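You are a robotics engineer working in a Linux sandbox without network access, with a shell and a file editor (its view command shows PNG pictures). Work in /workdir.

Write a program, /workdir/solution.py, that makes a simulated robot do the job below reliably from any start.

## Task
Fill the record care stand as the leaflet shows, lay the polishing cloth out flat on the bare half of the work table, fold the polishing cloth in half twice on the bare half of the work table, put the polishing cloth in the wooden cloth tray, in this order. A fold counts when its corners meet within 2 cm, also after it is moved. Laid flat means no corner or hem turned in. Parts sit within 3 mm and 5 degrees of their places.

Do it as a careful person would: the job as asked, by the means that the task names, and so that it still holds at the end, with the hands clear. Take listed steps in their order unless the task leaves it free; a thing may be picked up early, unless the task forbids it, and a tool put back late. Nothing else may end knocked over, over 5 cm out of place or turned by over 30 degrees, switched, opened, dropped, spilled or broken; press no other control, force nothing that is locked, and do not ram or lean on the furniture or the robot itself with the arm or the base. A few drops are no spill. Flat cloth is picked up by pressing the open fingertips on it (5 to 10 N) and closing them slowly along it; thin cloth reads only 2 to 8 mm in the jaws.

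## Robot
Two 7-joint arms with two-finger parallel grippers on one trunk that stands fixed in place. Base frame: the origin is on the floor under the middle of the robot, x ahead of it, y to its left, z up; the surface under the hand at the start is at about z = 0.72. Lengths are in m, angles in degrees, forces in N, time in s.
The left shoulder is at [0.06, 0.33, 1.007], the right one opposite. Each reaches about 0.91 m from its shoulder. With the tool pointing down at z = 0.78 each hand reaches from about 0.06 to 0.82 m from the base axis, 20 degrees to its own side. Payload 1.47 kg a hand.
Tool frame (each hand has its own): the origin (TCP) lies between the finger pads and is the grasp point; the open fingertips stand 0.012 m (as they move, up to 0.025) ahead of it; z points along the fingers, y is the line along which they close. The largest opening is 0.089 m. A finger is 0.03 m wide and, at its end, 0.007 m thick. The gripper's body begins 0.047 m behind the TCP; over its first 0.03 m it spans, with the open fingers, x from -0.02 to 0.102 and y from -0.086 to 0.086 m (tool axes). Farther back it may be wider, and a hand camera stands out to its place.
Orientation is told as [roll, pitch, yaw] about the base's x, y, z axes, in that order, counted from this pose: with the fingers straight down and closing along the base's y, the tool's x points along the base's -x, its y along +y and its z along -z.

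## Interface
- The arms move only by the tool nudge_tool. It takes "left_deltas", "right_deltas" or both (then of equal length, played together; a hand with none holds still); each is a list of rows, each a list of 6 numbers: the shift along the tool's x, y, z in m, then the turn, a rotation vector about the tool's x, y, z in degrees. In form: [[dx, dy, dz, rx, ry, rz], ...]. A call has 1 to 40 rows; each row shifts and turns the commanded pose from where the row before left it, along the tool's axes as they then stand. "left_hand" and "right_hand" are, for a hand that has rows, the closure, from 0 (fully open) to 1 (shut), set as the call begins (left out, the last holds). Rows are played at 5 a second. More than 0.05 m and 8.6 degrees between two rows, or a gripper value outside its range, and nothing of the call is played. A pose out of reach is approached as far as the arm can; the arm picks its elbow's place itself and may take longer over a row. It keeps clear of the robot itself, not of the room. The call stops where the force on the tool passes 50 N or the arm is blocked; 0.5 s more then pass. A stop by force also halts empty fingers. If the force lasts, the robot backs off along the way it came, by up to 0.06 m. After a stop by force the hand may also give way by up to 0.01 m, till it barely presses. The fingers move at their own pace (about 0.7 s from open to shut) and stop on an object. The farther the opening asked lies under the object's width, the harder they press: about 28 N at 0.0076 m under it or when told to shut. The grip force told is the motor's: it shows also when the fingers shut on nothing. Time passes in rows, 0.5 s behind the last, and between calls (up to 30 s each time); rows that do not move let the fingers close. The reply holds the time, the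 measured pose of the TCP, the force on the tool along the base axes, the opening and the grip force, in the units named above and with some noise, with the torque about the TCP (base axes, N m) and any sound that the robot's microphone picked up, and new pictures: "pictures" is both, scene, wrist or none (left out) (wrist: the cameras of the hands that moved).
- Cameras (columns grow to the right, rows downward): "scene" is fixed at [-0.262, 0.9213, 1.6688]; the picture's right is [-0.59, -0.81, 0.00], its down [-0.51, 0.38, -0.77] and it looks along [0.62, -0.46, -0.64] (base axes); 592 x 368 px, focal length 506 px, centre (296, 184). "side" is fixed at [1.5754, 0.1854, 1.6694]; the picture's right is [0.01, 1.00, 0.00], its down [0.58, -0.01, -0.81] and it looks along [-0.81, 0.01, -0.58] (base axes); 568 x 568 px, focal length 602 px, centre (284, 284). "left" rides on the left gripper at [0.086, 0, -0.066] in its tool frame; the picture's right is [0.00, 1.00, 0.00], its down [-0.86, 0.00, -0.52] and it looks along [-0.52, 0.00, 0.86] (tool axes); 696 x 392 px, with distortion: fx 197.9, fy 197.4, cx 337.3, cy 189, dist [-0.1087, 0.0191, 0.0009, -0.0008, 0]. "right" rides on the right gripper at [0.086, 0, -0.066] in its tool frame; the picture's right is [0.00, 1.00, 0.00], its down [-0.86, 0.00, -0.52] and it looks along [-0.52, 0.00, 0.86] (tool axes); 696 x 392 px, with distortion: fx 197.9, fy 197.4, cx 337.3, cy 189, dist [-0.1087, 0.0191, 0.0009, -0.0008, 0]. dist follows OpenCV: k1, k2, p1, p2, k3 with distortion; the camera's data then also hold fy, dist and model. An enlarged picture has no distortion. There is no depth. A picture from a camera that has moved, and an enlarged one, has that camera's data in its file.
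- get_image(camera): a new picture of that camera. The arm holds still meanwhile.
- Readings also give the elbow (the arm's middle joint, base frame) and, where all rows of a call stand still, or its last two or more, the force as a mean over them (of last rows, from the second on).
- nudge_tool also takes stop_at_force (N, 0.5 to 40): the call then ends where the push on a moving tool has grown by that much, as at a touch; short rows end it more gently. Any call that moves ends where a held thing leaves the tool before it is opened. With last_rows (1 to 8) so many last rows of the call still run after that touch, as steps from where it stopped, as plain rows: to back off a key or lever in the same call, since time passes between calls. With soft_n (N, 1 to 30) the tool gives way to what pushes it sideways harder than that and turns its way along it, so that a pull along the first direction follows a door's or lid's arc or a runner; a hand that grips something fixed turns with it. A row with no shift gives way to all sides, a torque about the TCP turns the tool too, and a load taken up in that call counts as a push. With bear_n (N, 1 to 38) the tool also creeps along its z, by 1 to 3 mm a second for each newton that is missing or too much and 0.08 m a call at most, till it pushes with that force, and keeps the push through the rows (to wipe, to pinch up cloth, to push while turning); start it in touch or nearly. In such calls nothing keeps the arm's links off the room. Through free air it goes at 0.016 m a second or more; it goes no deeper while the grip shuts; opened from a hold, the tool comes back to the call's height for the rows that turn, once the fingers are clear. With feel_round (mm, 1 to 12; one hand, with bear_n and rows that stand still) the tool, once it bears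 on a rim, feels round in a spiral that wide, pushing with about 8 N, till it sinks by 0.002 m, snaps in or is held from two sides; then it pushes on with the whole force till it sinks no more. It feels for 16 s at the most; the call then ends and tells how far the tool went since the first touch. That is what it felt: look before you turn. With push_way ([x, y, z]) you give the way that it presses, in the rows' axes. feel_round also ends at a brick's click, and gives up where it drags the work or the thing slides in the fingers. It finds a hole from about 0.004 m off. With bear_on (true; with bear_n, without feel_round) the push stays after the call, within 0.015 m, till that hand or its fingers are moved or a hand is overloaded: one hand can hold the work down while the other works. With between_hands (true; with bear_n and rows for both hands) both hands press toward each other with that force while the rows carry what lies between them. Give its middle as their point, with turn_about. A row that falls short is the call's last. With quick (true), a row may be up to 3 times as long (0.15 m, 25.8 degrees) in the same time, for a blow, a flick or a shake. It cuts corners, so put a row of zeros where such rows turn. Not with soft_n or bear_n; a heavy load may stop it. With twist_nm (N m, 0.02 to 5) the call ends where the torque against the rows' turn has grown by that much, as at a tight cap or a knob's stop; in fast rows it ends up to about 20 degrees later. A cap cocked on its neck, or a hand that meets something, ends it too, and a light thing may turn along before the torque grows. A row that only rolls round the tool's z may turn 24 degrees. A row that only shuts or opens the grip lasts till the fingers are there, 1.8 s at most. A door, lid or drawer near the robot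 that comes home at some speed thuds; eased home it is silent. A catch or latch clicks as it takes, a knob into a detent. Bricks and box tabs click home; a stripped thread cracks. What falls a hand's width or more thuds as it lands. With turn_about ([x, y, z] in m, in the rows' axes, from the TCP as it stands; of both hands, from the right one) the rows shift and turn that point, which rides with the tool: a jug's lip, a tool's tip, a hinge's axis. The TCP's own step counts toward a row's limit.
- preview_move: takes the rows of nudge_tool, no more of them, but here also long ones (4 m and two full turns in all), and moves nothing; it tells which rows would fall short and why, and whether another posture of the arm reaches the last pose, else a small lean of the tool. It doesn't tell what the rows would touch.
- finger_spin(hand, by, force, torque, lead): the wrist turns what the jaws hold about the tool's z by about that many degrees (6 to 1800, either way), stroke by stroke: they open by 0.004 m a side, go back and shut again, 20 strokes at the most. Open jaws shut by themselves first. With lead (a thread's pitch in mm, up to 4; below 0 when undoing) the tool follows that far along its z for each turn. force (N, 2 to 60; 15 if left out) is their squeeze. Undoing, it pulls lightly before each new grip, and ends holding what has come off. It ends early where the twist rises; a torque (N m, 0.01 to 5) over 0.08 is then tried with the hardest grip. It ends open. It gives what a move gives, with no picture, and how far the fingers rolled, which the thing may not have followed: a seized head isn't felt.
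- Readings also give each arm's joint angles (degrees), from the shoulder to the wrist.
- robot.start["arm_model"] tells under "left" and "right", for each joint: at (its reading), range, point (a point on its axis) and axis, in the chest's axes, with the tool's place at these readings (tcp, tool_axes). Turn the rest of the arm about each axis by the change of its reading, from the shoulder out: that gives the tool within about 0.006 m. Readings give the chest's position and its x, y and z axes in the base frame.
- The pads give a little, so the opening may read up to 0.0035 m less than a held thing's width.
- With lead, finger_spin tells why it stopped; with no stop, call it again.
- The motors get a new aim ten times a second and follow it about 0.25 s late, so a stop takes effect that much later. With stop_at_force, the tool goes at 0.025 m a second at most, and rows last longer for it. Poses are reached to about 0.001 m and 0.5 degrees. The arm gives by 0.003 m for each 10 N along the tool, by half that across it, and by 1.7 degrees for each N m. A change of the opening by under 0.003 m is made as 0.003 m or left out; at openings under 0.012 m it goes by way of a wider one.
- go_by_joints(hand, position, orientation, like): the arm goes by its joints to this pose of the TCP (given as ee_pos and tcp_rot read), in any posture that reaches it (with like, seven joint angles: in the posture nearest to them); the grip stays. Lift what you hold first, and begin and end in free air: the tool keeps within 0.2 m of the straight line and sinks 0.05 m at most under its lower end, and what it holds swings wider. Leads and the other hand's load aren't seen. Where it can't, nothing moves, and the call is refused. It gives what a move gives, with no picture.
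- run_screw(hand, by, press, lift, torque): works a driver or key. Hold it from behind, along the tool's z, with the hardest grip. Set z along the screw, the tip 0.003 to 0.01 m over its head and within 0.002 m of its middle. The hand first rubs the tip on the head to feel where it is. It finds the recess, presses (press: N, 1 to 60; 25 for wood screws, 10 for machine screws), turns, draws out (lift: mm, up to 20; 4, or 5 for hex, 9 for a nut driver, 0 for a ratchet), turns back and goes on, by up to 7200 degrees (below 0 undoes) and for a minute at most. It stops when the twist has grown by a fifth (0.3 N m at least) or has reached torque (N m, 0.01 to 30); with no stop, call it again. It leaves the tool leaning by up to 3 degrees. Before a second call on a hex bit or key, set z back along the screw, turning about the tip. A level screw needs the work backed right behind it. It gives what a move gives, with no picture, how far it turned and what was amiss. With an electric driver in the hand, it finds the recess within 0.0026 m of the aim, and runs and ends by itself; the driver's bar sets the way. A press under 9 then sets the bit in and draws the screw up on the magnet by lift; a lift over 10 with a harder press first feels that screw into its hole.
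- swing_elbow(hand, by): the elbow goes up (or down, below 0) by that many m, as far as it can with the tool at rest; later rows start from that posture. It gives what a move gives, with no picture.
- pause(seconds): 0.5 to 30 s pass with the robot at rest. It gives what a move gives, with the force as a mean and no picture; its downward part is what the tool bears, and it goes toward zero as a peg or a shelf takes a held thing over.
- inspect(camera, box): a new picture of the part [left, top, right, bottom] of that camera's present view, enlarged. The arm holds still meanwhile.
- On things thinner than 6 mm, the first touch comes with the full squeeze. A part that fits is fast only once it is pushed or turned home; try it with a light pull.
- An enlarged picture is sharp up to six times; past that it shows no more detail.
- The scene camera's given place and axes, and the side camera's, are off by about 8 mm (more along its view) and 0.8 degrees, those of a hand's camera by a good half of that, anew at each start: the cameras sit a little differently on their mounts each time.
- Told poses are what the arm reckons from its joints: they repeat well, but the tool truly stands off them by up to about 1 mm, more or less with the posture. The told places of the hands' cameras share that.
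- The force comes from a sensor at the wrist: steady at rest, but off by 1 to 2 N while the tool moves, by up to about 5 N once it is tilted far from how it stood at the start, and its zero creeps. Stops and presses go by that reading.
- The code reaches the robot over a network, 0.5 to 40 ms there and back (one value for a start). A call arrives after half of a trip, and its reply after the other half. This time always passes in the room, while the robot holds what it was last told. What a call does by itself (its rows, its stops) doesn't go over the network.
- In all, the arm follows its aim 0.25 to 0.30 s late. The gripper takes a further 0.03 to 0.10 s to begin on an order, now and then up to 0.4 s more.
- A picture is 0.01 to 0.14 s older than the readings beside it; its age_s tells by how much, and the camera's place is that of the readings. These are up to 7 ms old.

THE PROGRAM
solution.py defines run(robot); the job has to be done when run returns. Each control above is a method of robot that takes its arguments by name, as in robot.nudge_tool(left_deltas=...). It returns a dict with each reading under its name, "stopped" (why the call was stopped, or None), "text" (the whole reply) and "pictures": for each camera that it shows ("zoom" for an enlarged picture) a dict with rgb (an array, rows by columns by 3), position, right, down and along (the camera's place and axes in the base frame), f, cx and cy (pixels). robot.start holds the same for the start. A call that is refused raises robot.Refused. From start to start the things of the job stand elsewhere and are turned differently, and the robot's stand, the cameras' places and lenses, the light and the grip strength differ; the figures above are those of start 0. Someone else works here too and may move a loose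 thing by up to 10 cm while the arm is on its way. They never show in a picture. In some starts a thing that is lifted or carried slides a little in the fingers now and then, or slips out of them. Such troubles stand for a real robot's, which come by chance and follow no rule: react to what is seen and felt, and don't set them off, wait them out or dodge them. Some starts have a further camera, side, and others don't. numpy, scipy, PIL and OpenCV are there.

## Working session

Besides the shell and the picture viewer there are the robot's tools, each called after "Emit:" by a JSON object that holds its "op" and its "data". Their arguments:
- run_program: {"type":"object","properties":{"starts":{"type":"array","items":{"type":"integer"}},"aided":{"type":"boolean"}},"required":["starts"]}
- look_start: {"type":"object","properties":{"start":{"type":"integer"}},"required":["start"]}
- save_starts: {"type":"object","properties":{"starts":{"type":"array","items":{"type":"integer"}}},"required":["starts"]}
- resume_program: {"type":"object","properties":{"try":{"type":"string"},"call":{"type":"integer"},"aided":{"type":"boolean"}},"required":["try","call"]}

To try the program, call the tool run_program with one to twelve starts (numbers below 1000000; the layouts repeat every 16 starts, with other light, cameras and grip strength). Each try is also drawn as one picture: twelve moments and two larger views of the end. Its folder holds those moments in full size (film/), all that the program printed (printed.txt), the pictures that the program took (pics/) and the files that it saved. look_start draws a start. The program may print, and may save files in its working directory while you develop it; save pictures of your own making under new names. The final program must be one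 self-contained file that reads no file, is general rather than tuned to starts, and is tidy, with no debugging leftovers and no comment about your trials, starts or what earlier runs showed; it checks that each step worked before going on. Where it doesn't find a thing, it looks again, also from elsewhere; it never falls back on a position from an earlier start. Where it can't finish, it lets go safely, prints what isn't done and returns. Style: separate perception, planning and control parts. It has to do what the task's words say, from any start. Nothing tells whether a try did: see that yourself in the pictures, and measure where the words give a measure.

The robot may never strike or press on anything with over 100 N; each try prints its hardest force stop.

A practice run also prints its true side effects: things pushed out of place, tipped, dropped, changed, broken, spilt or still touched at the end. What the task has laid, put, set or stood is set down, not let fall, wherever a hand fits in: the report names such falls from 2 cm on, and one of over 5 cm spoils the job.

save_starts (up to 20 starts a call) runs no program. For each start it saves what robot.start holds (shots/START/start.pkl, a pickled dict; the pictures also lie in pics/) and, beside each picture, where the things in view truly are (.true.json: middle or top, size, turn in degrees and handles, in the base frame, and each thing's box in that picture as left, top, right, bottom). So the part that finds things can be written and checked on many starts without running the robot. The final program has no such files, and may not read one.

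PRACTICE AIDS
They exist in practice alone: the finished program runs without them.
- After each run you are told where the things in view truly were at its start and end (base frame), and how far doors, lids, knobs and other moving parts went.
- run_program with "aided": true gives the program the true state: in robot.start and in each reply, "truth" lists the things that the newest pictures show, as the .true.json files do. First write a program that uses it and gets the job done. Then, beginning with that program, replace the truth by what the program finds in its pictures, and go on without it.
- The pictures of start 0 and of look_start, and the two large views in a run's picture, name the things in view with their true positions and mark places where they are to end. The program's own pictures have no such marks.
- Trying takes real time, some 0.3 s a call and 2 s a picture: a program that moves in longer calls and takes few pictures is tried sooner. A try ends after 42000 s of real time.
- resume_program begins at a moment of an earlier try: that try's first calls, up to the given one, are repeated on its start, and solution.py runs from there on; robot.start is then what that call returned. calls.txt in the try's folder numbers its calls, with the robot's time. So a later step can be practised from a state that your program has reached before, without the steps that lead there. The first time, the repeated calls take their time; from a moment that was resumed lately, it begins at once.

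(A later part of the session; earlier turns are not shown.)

```bash
cd /workdir && cat src/f_cloth.py src/g_control.py src/z_run.py
```

```text
# ======================================================================================
# Planning: where to pinch the cloth and how to lead it
# ======================================================================================

HALF = CLOTH_SIDE / 2
AHEAD, LEFTWARD = np.eye(3)[:2]
CORNERS = np.array([[-1, -1, 0], [1, -1, 0], [1, 1, 0], [-1, 1, 0]], float)
HEM_INSET = 0.052
SIDE_INSET = 0.028
CREASE_OPENING = 0.046
GATHER_OPENING = 0.06
GATHERED_LENGTH = 0.2425
EDGE_OPENING = 0.034
PINCH_FORCE = 10
FLAT_WITHIN = 0.0105
SIZES = ((CLOTH_SIDE, CLOTH_SIDE), (HALF, CLOTH_SIDE), (HALF, HALF))

# Stances are the yaws of hands that work side by side: with their cameras inward, both to the right, or outward.
WIDE = {"left": 90, "right": -90}
NARROW = {"left": 90, "right": 90}
CLOSE = {"left": -90, "right": 90}
LEAST_SPANS = ((WIDE, 0.257), (NARROW, 0.207))


def fingertips(pose, gap=0.0):
    return pose.at + fingertip_reach(gap) * pose.axes[:, 2]


def tip_pose(side, tip, axes):
    """The pose of the tool that has its shut fingertips at tip, leaning as much as the arm needs."""
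    for _ in range(2):
        axes = within_reach(side, Pose(tip - fingertip_reach(0.0) * axes[:, 2], axes)).axes
    return Pose(tip - fingertip_reach(0.0) * axes[:, 2], axes)


def pinch_pose(side, point, closing, opening, turn=100, obstacles=()):
    """The pose that has both open fingertips level at a point, closing along a heading, or None.
    Of the two ways round, it takes the one whose wrist is turned nearest to turn."""
    skin = hand_shape(opening).skin(0.015)
    for lean in range(0, 21, 2):
        tip = point + UP * 0.015 * np.sin(np.radians(lean))
        leaning = [tool_axes(0, pitch, yaw) for pitch in (-lean, lean) for yaw in (closing - 90, closing + 90)]
        poses = [Pose(tip - fingertip_reach(opening) * axes[:, 2], axes) for axes in leaning]
        for pose in sorted(poses, key=lambda pose: abs(wrist_turn(side, pose) - turn)):
            if (all(reachable(side, pose.shifted(UP * rise), MOST_TURN) for rise in (0, 0.05))
                    and (clearances(pose.world(skin), obstacles) > 0.012).all()):
                return pose
    return None


def press_pose(side, frame, point):
    """The pose that has the shut fingertips at a point of the frame, leaning about its y so that their whole width bears."""
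    for lean in range(41):
        axes = turned(LEFTWARD * -np.radians(lean)) @ tool_axes(0, 0, WIDE[side])
        pose = frame.carrying(Pose(point + UP * 0.007 * np.sin(np.radians(lean)) - fingertip_reach(0.0) * axes[:, 2], axes))
        if stretch(side, pose) < ARM_LENGTH - 0.008:
            break
    return pose


def upright(side, pose, tip):
    """Axes with the fingers straight down and as near to the pose's yaw as the wrist allows at tip."""
    turn = wrist_turn(side, pose) + SIDES[side] * wrapped(heading(pose.at - SHOULDERS[side]) - heading(tip - SHOULDERS[side]))
    return tool_axes(0, 0, yaw_for(side, tip, np.clip(turn, 15, MOST_TURN)))


def side_gaps(outline, oblong, size, corner_margin=0.02):
    """For the near, right, far and left side of an oblong, how far points along it lie outside the outline."""
    corners = oblong.world(CORNERS * [*size, 0] / 2)
    gaps = []
    for a, b in zip(np.roll(corners, 1, axis=0), corners):
        gaps.append(outline.gap(np.linspace(a + corner_margin * unit(b - a), b - corner_margin * unit(b - a), 40)))
    return np.array(gaps)


def open_side(outline, facing):
    """A straight side that faces about along a heading and is long enough for both hands: a frame on it with x inward,
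    and the room that there is along it for two pinches. None if there is no such side."""
    side, length = outline.straight_side(facing)
    places = np.arange(0.019 - length / 2, length / 2 - 0.019, 0.001)
    pads = [side.world([[HEM_INSET + x, place, 0] for x in (-0.027, 0.027)]) for place in places]
    places = places[[outline.gap(pair).max() < -0.01 for pair in pads]]
    if length > 0.34 or len(places) < 1000 * LEAST_SPANS[-1][1] or np.abs(places).max() < length / 2 - 0.03:
        return None
    return side.carrying(Pose(LEFTWARD * (places[0] + places[-1]) / 2)), np.ptp(places)


def open_sides(outline):
    """The frames of all open sides, beginning with the one that takes least turning to bring near."""
    return [found[0] for found in (open_side(outline, facing) for facing in (180, 90, -90, 0)) if found]


def paired_pinches(frame, line, span, stance):
    """Poses for both hands that pinch across a line so far apart, or None. line is its middle, with y along it."""
    poses, line = {}, frame.carrying(line)
    for side, sign in SIDES.items():
        wish = line.carrying(Pose(sign * span / 2 * LEFTWARD, tool_axes(0, 0, stance[side])))
        poses[side] = pinch_pose(side, wish.at, heading(line.axes[:, 0]), CREASE_OPENING, wrist_turn(side, wish))
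        if not poses[side] or np.linalg.norm(wish.turn_to(poses[side])) > 45 or frame.local(wish.at)[0] < 0.042:
            return None
    return poses


def hem_pinches(frame, outline):
    """Poses for both hands that pinch the near side by its ends, and their stance; or None."""
    found = open_side(outline, 180)
    if not found or abs(heading(found[0].axes[:, 0])) > 32:
        return None
    side, room = found
    stance, least = next((choice for choice in LEAST_SPANS if choice[1] <= room), LEAST_SPANS[-1])
    poses = paired_pinches(frame, side.carrying(Pose(AHEAD * HEM_INSET)), max(room - 0.018, least), stance)
    return poses and (poses, stance)


def close_pinch(side, line, place, opening):
    """The pose of a hand that pinches across a line close beside the other hand, at a place along the line's y."""
    axes = tool_axes(0, 0, CLOSE[side])
    return line.carrying(Pose(place * LEFTWARD - fingertip_reach(opening) * axes[:, 2], axes))


def crease_pinch(packet):
    """The right hand's pose for taking the folded cloth by the middle of its last crease: one fingertip bears on
    the cloth just behind the crease, which lifts it, and the other is rolled down to the table before it."""
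    axes = turned(LEFTWARD * np.radians(4)) @ tool_axes(0, 0, -90)
    tip = np.array([HALF / 2 - 0.023 + EDGE_OPENING / 2, 0, 0.002])
    return packet.carrying(Pose(tip - fingertip_reach(EDGE_OPENING) * axes[:, 2], axes))


def faults(outline, square):
    """For each of the square's CORNERS, how far the outline strays from it or from the sides next to it."""
    sides = side_gaps(outline, square, SIZES[0])
    sides = np.maximum(sides + 0.002, -sides - 0.001)
    beside = np.maximum(sides[:, 20:].max(axis=1), np.roll(sides[:, :20].max(axis=1), -1))
    return np.maximum(outline.gap(square.world(CORNERS * HALF)), beside)


def faulty_sides(outline, square):
    """Frames, with x inward, on the square's sides where a hem or a corner may be turned in, the likeliest first."""
    wrong = faults(outline, square)
    gaps = np.median(side_gaps(outline, square, SIZES[0]), axis=1)
    doubts = np.maximum(wrong, np.roll(wrong, 1)) / 2 + np.maximum(gaps + np.roll(gaps, 2), 0) + [0.008, 0, -0.002, 0]
    sides = [square.carrying(Pose(np.zeros(3), about_up(90 * k))).carrying(Pose(-HALF * AHEAD)) for k in range(4)]
    return [sides[k] for k in np.argsort(-doubts) if doubts[k] > 0.0045]


def find_folded(outline, folds, facing):
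    """The pose of the cloth if the outline shows it neatly folded so many times, or None. Its x points to the last
    crease, which lies about along the heading facing."""
    oblong = fit_oblong(outline, SIZES[folds], facing)
    sides = side_gaps(outline, oblong, SIZES[folds])
    excess = -(np.median(sides[:2], axis=1) + np.median(sides[2:], axis=1))
    return oblong if np.abs(sides).max() < 0.012 and excess.max() < 0.011 else None


def lies_in_tray(outline, tray):
    """Whether the outline is that of the twice folded cloth and lies within the walls of the tray at this pose."""
    packet = fit_oblong(outline, SIZES[2], heading(tray.axes[:, 0]))
    return (np.abs(tray.local(outline.points)[:, :2]).max() < TRAY_ROOM / 2 + 0.003
            and np.abs(side_gaps(outline, packet, SIZES[2])).max() < 0.018)


def lies_at(pose, goal, distance, angle):
    return apart(pose.at, goal.at) < distance and np.linalg.norm(pose.turn_to(goal)) < angle


def grip_pose(side, grip, opening, obstacles):
    """A pose for pinching at a grip, closing as nearly along its x as the arm can, or None."""
    for swerve in (0, 15, -15, 30, -30, 45, -45, 60, -60, 75, -75, 90):
        pose = pinch_pose(side, grip.at, heading(grip.axes[:, 0]) + swerve, opening, obstacles=obstacles)
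        if pose is not None:
            return pose
    return None


def has_footing(points, tray):
    """How far each point lies within the places where fingers can stand: off the tray's rim and the table's edge."""
    points = np.atleast_2d(points)
    off_rim = np.abs(np.abs(tray.local(points)[:, :2]).max(axis=1) - TRAY_ROOM / 2)
    return np.minimum(off_rim - 0.03, points[:, 0] - 0.018)


def middle_grip(outline, tray):
    """The grip that lies deepest in the outline."""
    points = outline.middle + outline.plan.cells[::4, ::4].reshape(-1, 3)
    return Pose(points[np.minimum(-outline.gap(points), has_footing(points, tray)).argmax()])


def tip_grips(outline, tray, way):
    """Grips by the outline's tips, each with the fingers' opening, beginning with the tip that lies farthest in one way."""
    grips, corners = [], outline.corners()
    for point, inward, angle in sorted(outline.spikes(), key=lambda spike: -spike[0] @ way):
        corner = next((corner for corner in corners if apart(corner.at, point) < 0.02), None)
        depth, opening = (0.025, 0.03) if corner is None else (0.038, 0.038)
        if corner is not None:
            point, inward = corner.at, unit(corner.axes[:, 0] + corner.axes[:, 1])
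        for more in (0.0, 0.012):
            grip = Pose(point + (depth + more) * inward, about_up(heading(inward) + 90))
            if angle < 125 and has_footing(grip.at, tray)[0] > 0:
                grips.append((grip, opening + more))
    return grips


def shoulder_grip(outline, held, asides):
    """A grip far from the held point, and far aside from the line to the cloth's end, which is its diagonal.
    There it is near to a corner that shares a hem with the held one. asides are the angles from that line to choose from."""
    held = at_height(held, 0)
    diagonal = heading(max(outline.points - held, key=np.linalg.norm))
    pads = [[x * (CREASE_OPENING / 2 + 0.004), y, 0] for x in (-1, 0, 1) for y in (0, 0.013)]
    places = itertools.product(np.arange(0.18, 0.291, 0.005), asides)
    for distance, aside in sorted(places, key=lambda place: -150 * place[0] - abs(place[1])):
        grip = Pose(held, about_up(diagonal + aside - 90)).carrying(Pose(LEFTWARD * distance))
        if outline.gap(grip.world(pads)).max() < -0.007 and grip.world(pads)[:, 0].min() > 0.008:
            return grip
    return None
# ======================================================================================
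# Control: moving the hands and taking pictures
# ======================================================================================

class Setback(Exception):
    """A step didn't work, but may work when it is tried again."""


class Unfinished(Exception):
    """The job can't be carried on."""


class Rig:
    """The robot, with its latest readings. Poses are in the base frame."""

    def __init__(self, robot):
        self.robot = robot
        self.readings = dict(robot.start)
        self.lenses = robot.start["pictures"]
        self.cameras = {name: Camera() for name in self.lenses}

    def call(self, control, **arguments):
        reply = getattr(self.robot, control)(**arguments)
        self.readings.update(reply)
        return reply

    def pose(self, side):
        return Pose(self.readings[f"{side}_ee_pos"], tool_axes(*self.readings[f"{side}_tcp_rot"]))

    def gap(self, side):
        return self.readings[f"{side}_finger_gap"]

    def grip(self, side):
        return self.readings[f"{side}_grip_force"]

    def hand(self, side, whole=True):
        return Body(hand_shape(self.gap(side), whole), self.pose(side).at, self.pose(side).axes)

    def force(self, side):
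        return np.array(self.readings[f"{side}_wrist_force"])

    def torque(self, side):
        """The torque on the tool, about its own axes."""
        return np.array(self.readings[f"{side}_wrist_torque"]) @ self.pose(side).axes

    def move(self, paths, speed=0.2, gaps=None, rest=2, **options):
        """Moves each hand of paths through its waypoints (as many for each), starting and ending gently.
        gaps are openings to take as the move begins. Returns why the move was stopped, or None."""
        tracks = {side: [self.pose(side), *path] for side, path in paths.items()}
        legs = np.max([[max(np.linalg.norm(b.at - a.at) * 5 / speed, np.linalg.norm(a.turn_to(b)) / 7.5) + 1e-6
                        for a, b in zip(track, track[1:])] for track in tracks.values()], axis=0)
        marks = np.r_[0, np.cumsum(legs)]
        count = int(np.ceil(marks[-1])) + (2 if marks[-1] > 1 else 0)
        paces = np.minimum(np.minimum(np.arange(count) + 1, count - np.arange(count)) / 3, 1)
        places = np.interp(np.cumsum(paces) / paces.sum() * marks[-1], marks, np.arange(len(marks)))
        rows = {}
        for side, track in tracks.items():
            legs_reached = np.minimum(places.astype(int), len(track) - 2)
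            poses = [track[0], *(track[leg].toward(track[leg + 1], place - leg) for leg, place in zip(legs_reached, places))]
            rows[side] = [[*map(float, a.local(b.at)), *map(float, a.turn_to(b))] for a, b in zip(poses, poses[1:])]
        stopped = self.play({side: rows[side] + [[0.0] * 6] * rest for side in rows}, gaps, **options)
        if not stopped and any(np.linalg.norm(self.pose(side).at - path[-1].at) > 0.02 for side, path in paths.items()):
            return "the arm fell short of its goal"
        return stopped

    def play(self, rows, gaps=None, **options):
        closures = {f"{side}_hand": float(np.clip(1 - gap / WIDEST_GAP, 0, 1)) for side, gap in (gaps or {}).items()}
        for first in range(0, len(next(iter(rows.values()))), 40):
            deltas = {f"{side}_deltas": side_rows[first:first + 40] for side, side_rows in rows.items()}
            stopped = self.call("nudge_tool", **deltas, **closures, **options)["stopped"]
            if stopped:
                return stopped
            closures = {}
        return None

    def hold(self, sides, rows=2, gap=None, **options):
        """Keeps the hands still for some rows, while their fingers go to the opening gap if one is given."""
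        return self.play({side: [[0.0] * 6] * rows for side in sides}, None if gap is None else dict.fromkeys(sides, gap), **options)

    def settle(self, side, goal):
        """Takes out what is left sideways between the hand and a goal that it has nearly reached."""
        for _ in range(3):
            if apart(self.pose(side).at, goal.at) < 0.0006:
                break
            self.move({side: [goal]}, speed=0.05, rest=1)

    def take_posture(self, side, position, yaw):
        """Goes by the joints to a pose in free air, with the elbow up and the last joint on its outer side."""
        joints = [0, 0, 0, 90, 0, 90, -135]
        self.call("go_by_joints", hand=side, position=position, orientation=[0, 0, yaw], like=joints)

    def look(self, name, points=None):
        """A view from a camera, enlarged to the given points, or of all that it sees."""
        lens = self.lenses[name]
        size = np.array(lens["rgb"].shape[1::-1])
        low, high = np.zeros(2), size
        if points is not None:
            camera = (self.pose(name).carrying(HAND_CAMERA) if name in SIDES
                      else Pose(lens["position"], np.c_[lens["right"], lens["down"], lens["along"]]))
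            seen = camera.local(points)
            pixels = seen[:, :2] / np.maximum(seen[:, 2:], 0.02)
            squared = np.minimum((pixels ** 2).sum(axis=1, keepdims=True), 4.0)
            k1, k2 = lens.get("dist", (0, 0))[:2]
            pixels = np.clip(pixels * (1 + k1 * squared + k2 * squared ** 2) * lens["f"] + [lens["cx"], lens["cy"]], 0, size)
            half = size / 2 * np.clip((np.ptp(pixels, axis=0) / size).max(), 0.17, 1.0)
            middle = np.clip((pixels.min(axis=0) + pixels.max(axis=0)) / 2, half, size - half)
            low, high = middle - half, middle + half
        picture = self.call("inspect", camera=name, box=[int(round(edge)) for edge in (*low, *high)])["pictures"]["zoom"]
        return View(picture, self.cameras[name], [self.hand(side, side != name) for side in SIDES])
def run(robot):
    rig = Rig(robot)
    rig.move({"right": [RESTING["right"]]})
    rig.take_posture("left", *PARKED["left"])
    stand = StandWork(rig)
    stand.fill()
    bench = Bench(rig, stand.board)
    bench.survey()
    ClothWork(rig, bench).finish()
    bench.rest(*BOTH)
```

```bash
cd /workdir && sed -n 228,262p src/i_cloth.py; cat src/d_cloth.py; cat dbg.py xp.py xq.py e2.py
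```

```text
    def lift_off(self, sides):
        self.move({side: [within_reach(side, self.rig.pose(side).shifted(UP * 0.05))] for side in sides}, 0.15, rest=0)

    def shift_cloth(self, start, goal):
        """Presses the left hand's open fingers on the cloth and slides and turns it from one pose to another."""
        turn = wrapped(heading(goal.axes[:, 0]) - heading(start.axes[:, 0]))
        shift = self.frame.world(goal.at) - self.frame.world(start.at)
        pose = pinch_pose("left", self.frame.world(start.at), heading(self.frame.carrying(start).axes[:, 1]), 0.08, 175 - turn / 2)
        if pose is None:
            raise Setback("the cloth is out of reach")
        self.touch({"left": pose}, 0.08, 5)
        pose = self.rig.pose("left")
        self.rig.move({"left": [Pose(pose.at + shift, about_up(turn) @ pose.axes)]}, 0.07, rest=1, bear_n=5)
        self.lift_off(["left"])


class ClothWork:
    """Lays the cloth flat, folds it twice and puts it in the tray."""

    def __init__(self, rig, bench):
        self.rig = rig
        self.bench = bench
        self.folds = 0
        self.crease = 0.0
        self.is_put = False
        self.remedies = []
        self.setbacks = 0
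        self.tangles = 0
        self.tail = -AHEAD

    def observe(self, looks=(0,), middle=BENCH_MIDDLE):
        views = [self.bench.view(look, middle) for look in looks]
        return Outline(views, self.bench.frame, middle + UP * (0.0015 + 0.0025 * self.folds))

    def find_cloth(self):
# ======================================================================================
# Perception: the table's edge, the tray and the cloth
# ======================================================================================

def find_table_edge(view, board):
    """A frame on the table's near edge beside the board, with its x into the table, or None."""
    plan = Plan(Pose(at_height(board.world([-0.15, -0.3, 0]), TABLE_Z), board.axes), 0.3, 0.002)
    wood = plan.of(view, 2 * view.tones[..., 0] - view.tones[..., 2])
    known = ndimage.binary_erosion(plan.known(view), iterations=3)
    rise = known * ndimage.gaussian_filter(wood, (1, 2), order=(1, 0))
    rows, columns = np.arange(len(rise)), np.flatnonzero(known.sum(axis=0) > 60)[::3]
    if len(columns) < 30:
        return None
    slopes = np.arange(-0.3, 0.301, 0.01)
    lines = np.round(rows[:, None, None] + slopes[:, None] * (columns - len(rise) // 2)).astype(int)
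    merits = np.percentile(rise[np.clip(lines, 0, len(rise) - 1), columns], 40, axis=-1)
    if merits.max() < 0.03:
        return None
    near = np.clip(lines[np.unravel_index(merits.argmax(), merits.shape)] + np.arange(-2, 3)[:, None], 0, len(rise) - 1)
    weights = np.maximum(rise[near, columns], 0) ** 2
    points = plan.cells[near, columns]
    slope, offset = np.polyfit(points[..., 1].ravel(), points[..., 0].ravel(), 1, w=np.sqrt(weights).ravel())
    return plan.frame.carrying(Pose([offset, 0, 0], about_up(-np.degrees(np.arctan(slope)))))


def fit_tray(view, guess):
    """The tray as the view shows it near a guess, or None."""
    guesses = [Body(TRAY, guess.at, guess.axes @ about_up(turn)) for turn in range(-5, 6)]
    return locate([view], guesses, 0.014, (), 0.35)


def find_tray(view, edge):
    """The tray, as a dark square on the table, or None."""
    plan = Plan(edge.carrying(Pose([0.42, -0.25, 0.012])), 0.5, 0.005)
    redness = view.tones[..., 0] - 1.5 * view.tones[..., 1]
    pose = find_pattern(view, redness, plan, lambda deep, wide, _: (deep < 0.113) & (wide < 0.113))
    return pose and fit_tray(view, pose)


def yellowness(view):
    """How yellow each pixel is, in a measure by which wood and all greys are alike."""
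    red, green, blue = np.moveaxis(np.log(cv2.GaussianBlur(view.rgb, (0, 0), 1.0) + 4.0), -1, 0)
    return (green - blue) + 2 * (green - red)


class Outline:
    """What all the views show as covered by the cloth, about some middle and at its height, in the bench's frame."""

    def __init__(self, views, bench, middle):
        self.middle = at_height(middle, 0)
        self.plan = Plan(bench.carrying(Pose(middle)), 0.42, 0.0012)
        seen, bare, self.least_tint = False, False, np.inf
        for view in views:
            tint, known = self.plan.of(view, yellowness(view)), self.plan.known(view)
            if known.any():
                self.least_tint = np.percentile(tint[known], 25) + 0.22
                seen, bare = seen | known, bare | (known & (tint < self.least_tint))
        covered = np.broadcast_to(seen & ~bare, self.plan.cells.shape[:2]).astype(np.uint8)
        covered = cv2.morphologyEx(covered, cv2.MORPH_CLOSE, np.ones((3, 3), np.uint8))
        contours = cv2.findContours(covered, cv2.RETR_EXTERNAL, cv2.CHAIN_APPROX_NONE)[0]
        contour = max(contours, key=cv2.contourArea, default=np.zeros((1, 1, 2), np.int32))
        inside = cv2.drawContours(np.zeros_like(covered), [contour], 0, 1, cv2.FILLED)
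        self.area = float(inside.sum()) * self.plan.step ** 2
        self.centre = self.middle + (self.plan.cells[inside > 0].mean(axis=0) if self.area else 0)
        self.gaps = self.plan.step * (cv2.distanceTransform(1 - inside, cv2.DIST_L2, 5) - cv2.distanceTransform(inside, cv2.DIST_L2, 5))
        self.points = self.evenly_spaced(self.middle + self.plan.cells[contour[:, 0, 1], contour[:, 0, 0]])
        ahead = np.roll(self.points, -5, axis=0) - np.roll(self.points, 5, axis=0)
        self.normals = unit(np.cross(ahead, UP))
        if ((self.points - self.centre) * self.normals).sum() < 0:
            self.points, self.normals = self.points[::-1], -self.normals[::-1]

    @staticmethod
    def evenly_spaced(points):
        """Points 1 mm apart along a closed line."""
        points = ndimage.gaussian_filter1d(points, 1.0, axis=0, mode="wrap")
        lengths = np.r_[0, np.cumsum(np.linalg.norm(np.diff(points, axis=0), axis=1))]
        return np.c_[tuple(np.interp(np.arange(0, lengths[-1] + 1e-4, 0.001), lengths, values) for values in points.T)]

    def gap(self, points):
        """How far each point lies outside the outline; below zero inside it."""
        cells = (np.atleast_2d(points) - self.middle - self.plan.cells[0, 0]) / self.plan.step
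        return ndimage.map_coordinates(self.gaps, cells[:, :2].T, order=1, mode="nearest")

    def disagreement(self, view, margin=0.015):
        """The area that a later view shows as covered in a band outside the outline, or as bare well inside it."""
        covered = self.plan.of(view, yellowness(view)) > self.least_tint
        wrong = self.plan.known(view) & np.where(covered, np.abs(self.gaps - 2 * margin) < margin, self.gaps < -margin)
        return float(ndimage.binary_opening(wrong, iterations=3).sum()) * self.plan.step ** 2

    def later_length(self, view, line):
        """How long a later view shows the cloth to be along the x of a frame in the base frame."""
        plan = Plan(line.shifted(UP * 0.004), 0.2, 0.001)
        covered = plan.known(view) & (plan.of(view, yellowness(view)) > self.least_tint)
        places = plan.cells[covered[:, np.abs(plan.cells[0, :, 1]) < 0.008].mean(axis=1) > 0.5, 0, 0]
        return float(np.ptp(places)) if len(places) else 0.0

    def straight_side(self, facing):
        """The longest straight stretch that faces about along a heading: its middle as a frame with x inward, and its length."""
        best, side = self.points[:0], Pose(self.centre, about_up(facing + 180))
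        for yaw in facing + 180 + np.arange(-44, 45, 2):
            points = self.points[self.normals @ about_up(yaw)[:, 0] < -0.87]
            depths = points @ about_up(yaw)[:, 0]
            for depth in depths[::8]:
                if (np.abs(depths - depth) < 0.008).sum() > len(best):
                    best, side = points[np.abs(depths - depth) < 0.008], Pose(self.centre, about_up(yaw))
        if len(best) < 20:
            return side, 0.0
        deep, along, _ = side.local(best).T
        slope, offset = np.polyfit(along, deep, 1)
        middle = (along.min() + along.max()) / 2
        return side.carrying(Pose([offset + slope * middle, middle, 0], about_up(-np.degrees(np.arctan(slope))))), np.ptp(along) + 0.006

    def spikes(self, arm=25):
        """The outline's outward corners, the sharpest first: each as its place, the way inward and its angle."""
        before, after = (unit(np.roll(self.points, shift, axis=0) - self.points) for shift in (arm, -arm))
        angles = np.degrees(np.arctan2(np.cross(after, before)[:, 2], (after * before).sum(axis=1))) % 360
        sharpest = np.flatnonzero((angles == ndimage.minimum_filter1d(angles, 2 * arm + 1, mode="wrap")) & (angles < 140))
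        return [(self.points[k], unit(before[k] + after[k]), angles[k]) for k in sharpest[np.argsort(angles[sharpest])]]

    def corners(self, arm=70, tip=20):
        """The outline's square corners that have straight sides, each as a frame with x and y along those sides."""
        found = []
        for point, _, _ in self.spikes():
            run = np.roll(self.points, -np.linalg.norm(self.points - point, axis=1).argmin(), axis=0)
            after, before = run[tip:arm], run[-arm:-tip]
            if len(run) < 4 * arm:
                break
            axes = about_up(heading(unit(after[-1] - after[0]) + np.cross(unit(before[0] - before[-1]), UP)))
            across = [(before @ axes)[:, 0], (after @ axes)[:, 1]]
            corner = Pose(axes @ [across[0].mean(), across[1].mean(), 0], axes)
            if max(map(np.ptp, across)) < 0.008 and apart(corner.at, point) < 0.02:
                found.append(corner)
        return found


def fit_oblong(outline, size, facing=0.0):
    """The pose of an oblong of this size (along its x and y) that has as much of the outline on its sides as can be.
    Its x lies within 45 degrees of the heading facing."""
    half, best, most = np.array(size) / 2, None, -np.inf
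    places = np.arange(-0.1, 0.1001, 0.002)[:, None]
    for yaw in facing + np.arange(-45, 45, 1.5):
        axes = about_up(yaw)
        points, normals = (outline.points[::4] - outline.centre) @ axes, outline.normals[::4] @ axes
        shift, merit = np.zeros(3), 0.0
        for k in (0, 1):
            facing = np.where(np.abs(normals[:, k]) > 0.96, np.sign(normals[:, k]), np.nan)
            merits = (np.abs(points[:, k] - places - facing * half[k]) < 0.004).sum(axis=1)
            merits = merits - 0.5 * (np.abs(points[:, k] - places) > half[k] + 0.008).sum(axis=1)
            shift[k], merit = places[merits.argmax(), 0], merit + merits.max()
        if merit > most:
            best, most = Pose(outline.centre + axes @ shift, axes), merit

    def residuals(change):
        pose = best.carrying(Pose([*change[:2], 0], about_up(change[2])))
        misses = np.abs(pose.local(outline.points)[:, :2]) - half
        return misses.max(axis=1), np.ones(len(misses))

    for scale in (0.003, 0.002):
        change = solve(lambda change: (residuals(change)[0] / scale, residuals(change)[1]), np.array([0.005, 0.005, 2.0]), 1.0)
        best = best.carrying(Pose([*change[:2], 0], about_up(change[2])))
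    return best


# ---- development logging (not part of the final file) ----
import time as _time, pickle as _pickle, traceback as _tb
np.set_printoptions(precision=1, suppress=True, linewidth=200)
_T0 = _time.time(); _LOG = []; _N = [0]; _RIG = [None]; _TRUTH = {}; _LAST = ['']
def log(*a):
    with open('log.txt', 'a') as f: print('%5.1f' % (_RIG[0].readings['time'] if _RIG[0] else 0), *a, file=f)
def _draw(view, bs, name):
    im = view.rgb[..., ::-1].astype(np.uint8).copy()
    for b in bs:
        m = EdgeMatches(view, b, [o for o in bs if o is not b], 0.001)
        for u, w in zip(view.project(b.world(m.points)), m.weights): cv2.circle(im, tuple(int(x) for x in np.round(u)), 1, (0, 255, 0) if w > .3 else (255, 0, 255), -1)
    cv2.imwrite('d%03d_%s.png' % (_N[0], name), im)
_call = Rig.call
def _logged(self, control, **a):
    if __import__('os').path.exists('/workdir/STOPFILE') or __import__('os').path.exists('STOPFILE'): raise RuntimeError('stopped by hand')
    _RIG[0] = self; r = _call(self, control, **a); _N[0] += 1
    t = r.get('truth')
    if t: _TRUTH.update({x['name']: x for x in (t['things'] if isinstance(t, dict) else t)})
    if control == 'inspect':
        _pickle.dump((r['pictures']['zoom'], a['camera'], self.cameras[a['camera']].mount, self.cameras[a['camera']].gains, {s: (self.pose(s).at, self.pose(s).axes, self.gap(s)) for s in SIDES}, dict(_TRUTH)), open('v%03d.pkl' % _N[0], 'wb'))
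        log('#%d look' % _N[0], a['camera'])
    else:
        sides = [s for s in SIDES if s + '_deltas' in a or a.get('hand') == s]
        log('#%d' % _N[0], control[:5], len(a.get('left_deltas') or a.get('right_deltas') or []), {k: (round(v, 2) if isinstance(v, float) else v) for k, v in a.items() if 'deltas' not in k and k != 'push_way'} or '',
            *['%s %s %s gap %.1f g%.0f F%s' % (s[0], self.pose(s).at * 1000, np.array(self.readings[s + '_tcp_rot']), self.gap(s) * 1000, self.readings[s + '_grip_force'], self.force(s)) for s in sides], ('STOP ' + r['stopped'][:60]) if r.get('stopped') else '')
        _LAST[0] = r.get('text', '')
        if 'feel_round' in a or 'sound' in r and r['sound']: log('   ', r['text'][:300].replace('\n', ' '), r.get('sound'))
    return r
Rig.call = _logged
_move = Rig.move
def _moved(self, *a, **k):
    r = _move(self, *a, **k)
    if r and 'fell short' in r: log('   SHORT', _LAST[0][:260].replace('\n', ' '), self.readings['left_joint angles'], self.readings['right_joint angles'])
    return r
Rig.move = _moved
def _wrap(cls, name, after=None):
    f = getattr(cls, name)
    def g(self, *a, **k):
        name in ('recheck', 'search') or log('>', name, *[x.name for x in a if isinstance(x, Part)])
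        try: r = f(self, *a, **k)
        except Setback as e: log('< SETBACK', name, e); raise
        if after: after(self, r, *a)
        return r
    setattr(cls, name, g)
def _err(name, body):
    t = _TRUTH.get(name)
    return (body.middle - t['centre']) * 1000 if t else None
def _after_stand(self, r):
    log('mount', self.rig.cameras['left'].mount * 1000, 'stand', _err('record care stand', self.stand), round(self.stand.yaw, 2))
_wrap(StandWork, 'find_stand', _after_stand)
for _n in ('find_part', 'pick', 'insert', 'put_in', 'back_off'): _wrap(StandWork, _n)
_wrap(StandWork, 'recheck', lambda self, r, part, body, *a: log('  recheck', None if r is None else ((r.at - body.at) * 1000, _err(part.name, r))))
_wrap(StandWork, 'search', lambda self, r, parts, views: log('  search', [p.name.split()[-1] + ':' + ('seated' if p in self.seated else str(_err(p.name, self.loose[p])) if p in self.loose else 'LOST') for p in parts]))
_ns = StandWork.note_slide
def _note_slide(self, view):
    load = self.load; was = load.as_seen; e = self.seat(load.part).put(self.rig.pose(self.side).carrying(was)); seen, merit = self.seen_in_hand(view, e, self.things())
    _ns(self, view)
    log('  slide', 'TAKEN' if load.as_seen is not was else '', (seen.at - was.at) * 1000, was.turn_to(seen), 'ev0 %.2f unmoved %.2f fit %.2f' % (load.merit, evidence(view, e, self.things()), merit), 'stand ev %.2f' % evidence(view, fit(self.stand, view, [e, *self.other_parts()]), [e, *self.other_parts()]))
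StandWork.note_slide = _note_slide
for _n in ('loosen', 'settle', 'bring_near', 'turn_over', 'take_by', 'lay_out', 'spread_by', 'lay_by_near_hem', 'comb_out', 'pull_in', 'smooth', 'fold_first', 'fold_second', 'shift', 'put_away'):
    if hasattr(ClothWork, _n): _wrap(ClothWork, _n)
_run = run
def run(robot):
    try: _run(robot)
    except Exception: log(_tb.format_exc()); print(_tb.format_exc()[-200:])
    log('done real %.0f' % (_time.time() - _T0))
# ---- experiment helpers (dev only) ----
import os as _os, pickle as _pk, re as _re
START = int(_re.search(r'start(\d+)', _os.getcwd()).group(1))
_init = Rig.__init__
def _init2(self, robot):
    f = '/workdir/cache/lens%d.pkl' % START
    if 'scene' in robot.start.get('pictures', {}) and 'left' in robot.start['pictures']:
        _pk.dump(robot.start['pictures'], open(f, 'wb'))
    else:
        robot.start['pictures'] = _pk.load(open(f, 'rb')) if _os.path.exists(f) else _pk.load(open('/workdir/shots/%d/start.pkl' % START, 'rb'))['pictures']
    _init(self, robot)
    _RIG[0] = self
    t = robot.start.get('truth')
    if t: _TRUTH.update({x['name']: x for x in (t['things'] if isinstance(t, dict) else t)})
Rig.__init__ = _init2
def true_corners():
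    c = _TRUTH['polishing cloth']; k = np.array(c['own_corners'])
    0 and log('  TRUE corners', (k * 1000).round().astype(int).tolist(), 'open', c['lies_open'], 'top', c['top_z'], 'sides', np.linalg.norm(k - np.roll(k, 1, 0), axis=1) * 1000)
    return k
def snap(rig, cam, pts, name):
    v = rig.look(cam, pts); im = v.rgb[..., ::-1].astype(np.uint8).copy()
    if 'polishing cloth' in _TRUTH:
        for i, u in enumerate(v.project(true_corners())):
            u = tuple(int(x) for x in np.clip(u, -999, 9999)); cv2.circle(im, u, 3, (0, 0, 255), 1); cv2.putText(im, str(i), (u[0] + 4, u[1] - 4), 0, .4, (255, 0, 0), 1)
    cv2.imwrite('s%03d_%s.png' % (_N[0], name), im); return v
def P(x, y, z, roll=0, pitch=0, yaw=0): return Pose([x, y, z], tool_axes(roll, pitch, yaw))
def overhead(rig, c, name, side='left', h=0.36, half=0.19):
    c = at_height(c, TABLE_Z); goal = look_pose(side, c + [-0.12, 0, h], c, 40); now = rig.pose(side)
    up = Pose(at_height(now.at, max(now.at[2], 0.9)), now.axes)
    rig.move({side: [up, *between(side, up, goal)]}); return snap(rig, side, around(c, half), name)
def xpose(s, x, y, z, pitch=0, yaw=90):
    return within_reach(s, Pose([x, y, max(z, 0.745)], turned([0, np.radians(pitch), 0]) @ tool_axes(0, 0, yaw * SIDES[s])))
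def pinch(rig, goals, gap=0.055, bear=7):
    S = list(goals)
    up = {s: Pose(at_height(rig.pose(s).at, max(rig.pose(s).at[2], 0.82)), rig.pose(s).axes) for s in S}
    rig.move({s: [up[s], Pose(at_height(g.at, 0.82), g.axes), Pose(at_height(g.at, 0.76), g.axes)] for s, g in goals.items()}, gaps=dict.fromkeys(S, gap), rest=0)
    rig.move({s: [Pose(at_height(g.at, 0.7425), g.axes)] for s, g in goals.items()}, 0.05, rest=1)
    rig.hold(S, 2, bear_n=bear); rig.hold(S, 2, 0.0, bear_n=bear)
    if max(rig.gap(s) for s in S) > 0.003: rig.hold(S, 2, 0.0, bear_n=3)
def park_right(rig): 
    now = rig.pose('right'); rig.move({'right': [Pose(at_height(now.at, max(now.at[2], 0.85)), now.axes), P(0.42, -0.25, 0.95, yaw=-70)]})
def touch(rig, goals, gap=0.02, bear=5):
    S = list(goals)
    up = {s: Pose(at_height(rig.pose(s).at, max(rig.pose(s).at[2], 0.80)), rig.pose(s).axes) for s in S}
    rig.move({s: [up[s], Pose(at_height(g.at, 0.80), g.axes), Pose(at_height(g.at, 0.765), g.axes)] for s, g in goals.items()}, gaps=dict.fromkeys(S, gap), rest=0)
    rig.move({s: [Pose(at_height(g.at, 0.7212 + fingertip_reach(gap)), g.axes)] for s, g in goals.items()}, 0.05, rest=1)
    rig.hold(S, 2, bear_n=bear)
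def shift(rig, sides, d, speed=0.06, **k):
    return rig.move({s: [rig.pose(s).shifted(np.array(d))] for s in sides}, speed, **k)
def sidepose(s, q, theta=42, psi=0):
    axes = turned([np.radians(-SIDES[s] * theta), 0, 0]) @ tool_axes(0, 0, -SIDES[s] * psi)
    return Pose(np.array(q) - 0.024 * axes[:, 2], axes)
def side_posture(rig, s, pose):
    rpy = Rotation.from_matrix(pose.axes @ FINGERS_DOWN).as_euler('xyz', degrees=True)
    rig.call('go_by_joints', hand=s, position=[float(x) for x in pose.at], orientation=[float(x) for x in rpy], like=[0, 5, 0, 135, 50, 60, 130])
    log(rig.readings[s + '_joint angles'])
def flat_axes(s, el, az, roll):
    k = SIDES[s]; return about_up(k * (90 - az)) @ turned([np.radians(-k * (90 - el)), 0, 0]) @ tool_axes(0, 0, 180 + k * roll)
def flatpose(s, q, el, az, roll, gap=0.0):
    """q: middle of the lower pad's tip line"""
    axes = flat_axes(s, el, az, roll); n = SIDES[s] * axes[:, 1]
    return Pose(np.array(q) + n * gap / 2 - fingertip_reach(gap) * axes[:, 2], axes)
def posture(rig, s, pose, like):
    rpy = Rotation.from_matrix(pose.axes @ FINGERS_DOWN).as_euler('xyz', degrees=True)
    rig.call('go_by_joints', hand=s, position=[float(x) for x in pose.at], orientation=[float(x) for x in rpy], like=like)
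    log(rig.readings[s + '_joint angles'])
RUN = int(_re.search(r'runs/(\d+)', _os.getcwd()).group(1))
# ---- cloth experiment helpers (dev only) ----
def dev_bench(rig, fresh=True):
    f = '/workdir/cache/bench%d.pkl' % START
    if fresh:
        rig.move({"right": [RESTING['right']]})
        rig.take_posture("left", *PARKED["left"])
        sw = StandWork(rig); sw.search = lambda *a: True; sw.find_stand()
        b = Bench(rig, sw.board); b.survey()
        _pk.dump((b.board.at, b.board.axes, b.frame.at, b.frame.axes, b.tray.at, b.tray.axes, b.width, rig.cameras['left'].mount, rig.cameras['left'].gains), open(f, 'wb'))
        t = _TRUTH.get('wooden cloth tray') or _TRUTH.get('tray')
        log('bench', (b.frame.at - b.board.at) * 1000, round(heading(b.frame.axes[:, 0]), 2), 'w %.3f' % b.width, 'tray', t and ((b.tray.at - (t.get('top') or t['centre'])) * 1000, b.tray.yaw - t['yaw'] - 90))
    else:
        d = _pk.load(open(f, 'rb')); b = Bench(rig, Body(BOARD, d[0], d[1])); b.frame = Pose(d[2], d[3]); b.tray = Body(TRAY, d[4], d[5]); b.width = d[6]
        rig.cameras['left'].mount, rig.cameras['left'].gains = d[7:9]
    _BENCH[0] = b
    return b
_BENCH = [None]
_sv = Bench.survey
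def _sv2(b):
    _sv(b); _BENCH[0] = b; rig = b.rig
    _pk.dump((b.board.at, b.board.axes, b.frame.at, b.frame.axes, b.tray.at, b.tray.axes, b.width, rig.cameras['left'].mount, rig.cameras['left'].gains), open('/workdir/cache/bench%d.pkl' % START, 'wb'))
    log('  bench', b.frame.at * 1000, round(heading(b.frame.axes[:, 0]), 2), 'w %.3f' % b.width)
Bench.survey = _sv2
def tc():
    c = _TRUTH.get('polishing cloth')
    if not c: return None
    k = _BENCH[0].frame.local(np.array(c['own_corners']))
    log('  TRUE', (k * 1000).round().astype(int).tolist(), 'open', c['lies_open'], 'top %.0f' % (c['top_z'] * 1000 - 720), 'sides', (np.linalg.norm(k - np.roll(k, 1, 0), axis=1) * 1000).round(), 'MEET %.0f' % (1000 * np.linalg.norm(k[:, None] - k, axis=2).max()))
    return k
def planpic(view, o, name, polys=(), dots=()):
    im = o.plan.of(view, view.rgb)[..., ::-1].astype(np.uint8)[::-1, ::-1].copy(); n = len(im) - 1
    U = lambda p: tuple(n - int(round(x)) for x in ((np.asarray(p) - o.middle - o.plan.cells[0, 0]) / o.plan.step)[1::-1])
    for p in o.points[::4]: cv2.circle(im, U(p), 0, (255, 0, 255), -1)
    for poly in polys: cv2.polylines(im, [np.array([U(p) for p in poly])], True, (0, 0, 255), 1)
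    for p in dots: cv2.drawMarker(im, U(p), (255, 255, 0), cv2.MARKER_CROSS, 9)
    k = tc()
    for i, p in enumerate([] if k is None else k): cv2.circle(im, U(p), 3, (255, 0, 0), 1); cv2.putText(im, str(i), (U(p)[0] + 4, U(p)[1] - 4), 0, .45, (255, 0, 0), 1)
    cv2.imwrite('s%03d_%s.png' % (_N[0], name), im[170:-180, 120:-120])
_VIEW = [None]
_oi = Outline.__init__
def _oi2(self, views, *a, **k): _oi(self, views, *a, **k); self.view = views[0]
Outline.__init__ = _oi2
def _report(self, o):
    size = SIZES[self.folds]; sq = fit_oblong(o, size, self.crease if self.folds else 0)
    cs = sq.world(CORNERS * [*size, 0] / 2); sg = side_gaps(o, sq, size) * 1000
    extra = ('faults', faults(o, sq) * 1000, 'hems', [(lambda r: r and (round(heading(r[0].axes[:, 0])), round(r[1] * 1000)))(open_side(o, e)) for e in (180, 90, -90, 0)], [(n, round(w)) for n, w in self.remedies]) if not self.folds else ('excess', -(np.median(sg[:2], axis=1) + np.median(sg[2:], axis=1)))
    log('  SEEN f%d area %.2f' % (self.folds, o.area / CLOTH_SIDE ** 2), sq.at[:2] * 1000, '%.1f' % heading(sq.axes[:, 0]), 'sides', sg.min(1).round(), sg.max(1).round(), 'corners', (o.gap(cs) * 1000).round(), *extra)
    planpic(o.view, o, 'state', [cs])
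_dis = Outline.disagreement
def _dis2(self, view, *a):
    r = _dis(self, view, *a); log('  DISAGREE %.1f cm2' % (r * 1e4)); return r
Outline.disagreement = _dis2
ClothWork.report = _report
def _note(self, o, g):
    h = open_side(o, 180); log('  NOTE area %.2f' % (o.area / CLOTH_SIDE ** 2), 'hem', h and round(h[1] * 1000), 'grip', g and (g.at[:2] * 1000, round(heading(g.axes[:, 0]))))
    planpic(o.view, o, 'kite', [g.world([[-.023, 0, 0], [.023, 0, 0]])] if g else [])
ClothWork.note = _note

def state(c, size, name, height=0.004):
    o = c.observe(height=height); f = fit_oblong(o, size); sg = side_gaps(o, f, size) * 1000
    log('  SEEN', name, 'area %.2f' % (o.area / CLOTH_SIDE ** 2), f.at[:2] * 1000, '%.1f' % heading(f.axes[:, 0]), 'sides', sg.min(1), sg.max(1))
    planpic(o.view, o, name, [f.world(CORNERS * [*size, 0] / 2)]); k = _BENCH[0].frame.local(np.array(_TRUTH['polishing cloth']['own_corners'])); log('  MEET %.0f' % (1000 * np.linalg.norm(k[:, None] - k, axis=2).max())); return f
def peek(rig, name):
    b = _BENCH[0]; snap(rig, 'side' if 'side' in rig.lenses else 'scene', b.frame.world([[x, y, z] for x in (0.05, 0.3) for y in ((-0.13, 0.13) if name == 'hang' else (-0.45, -0.05)) for z in (0, .17 if name == 'hang' else .05)]), name)
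    tc()
def _peek(self, name, v=0):
    log('  GAPS', name, [(round(self.rig.gap(s) * 1000, 1), round(self.rig.grip(s))) for s in BOTH], 'LEN %.0f' % (v * 1000) if v else '')
    if name in ('pinched', 'taken'): jaws(self.rig, name, ['left' if name == 'pinched' else 'right'])
    if name in ('top', 'stretched'): snap(self.rig, 'side' if 'side' in self.rig.lenses else 'scene', self.bench.frame.world([[x, y, z] for x in (0.05, 0.2) for y in (-0.2, 0.2) for z in (0, .42)]), name); tc()
ClothWork.peek = _peek
def jaws(rig, name, sides=BOTH):
    for s in sides: snap(rig, s, rig.pose(s).world([[x, y, z] for x in (0, 0.03) for y in (-0.05, 0.05) for z in (-0.015, 0.07)]), name + '_' + s)
    tc()
def zoomat(rig, cam, p, half, name):
    b = _BENCH[0]; snap(rig, cam, b.frame.world(np.array(p) + half * np.array([[x, y, z] for x in (-1, 1) for y in (-1, 1) for z in (0, .5)])), name)
def closeup(rig, side, p, yaw, name, half=0.035, back=0.12, h=0.12):
    b = _BENCH[0]; eye = b.frame.world(np.array(p) - back * about_up(yaw)[:, 0] + UP * h); ax = tool_axes(0, -25, heading(b.frame.axes[:, 0]) + yaw)
    b.travel({side: within_reach(side, Pose(eye - ax @ HAND_CAMERA.at, ax))}, 0.06, {side: 0.0}); zoomat(rig, side, p, half, name)
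CAP = 380
_tns0 = ClothWork.take_next_step
def _capped(self):
    if self.rig.readings['time'] > CAP + (0, 90, 200)[self.folds]: self.report(self.find_cloth()); raise Unfinished('dev time cap')
    return _tns0(self)
ClothWork.take_next_step = _capped
def run(robot):
    rig = Rig(robot); b = dev_bench(rig, True); c = ClothWork(rig, b)
    try: c.finish(); log('FINISHED')
    except Unfinished as e: log('UNFINISHED', e)
    tc()
```

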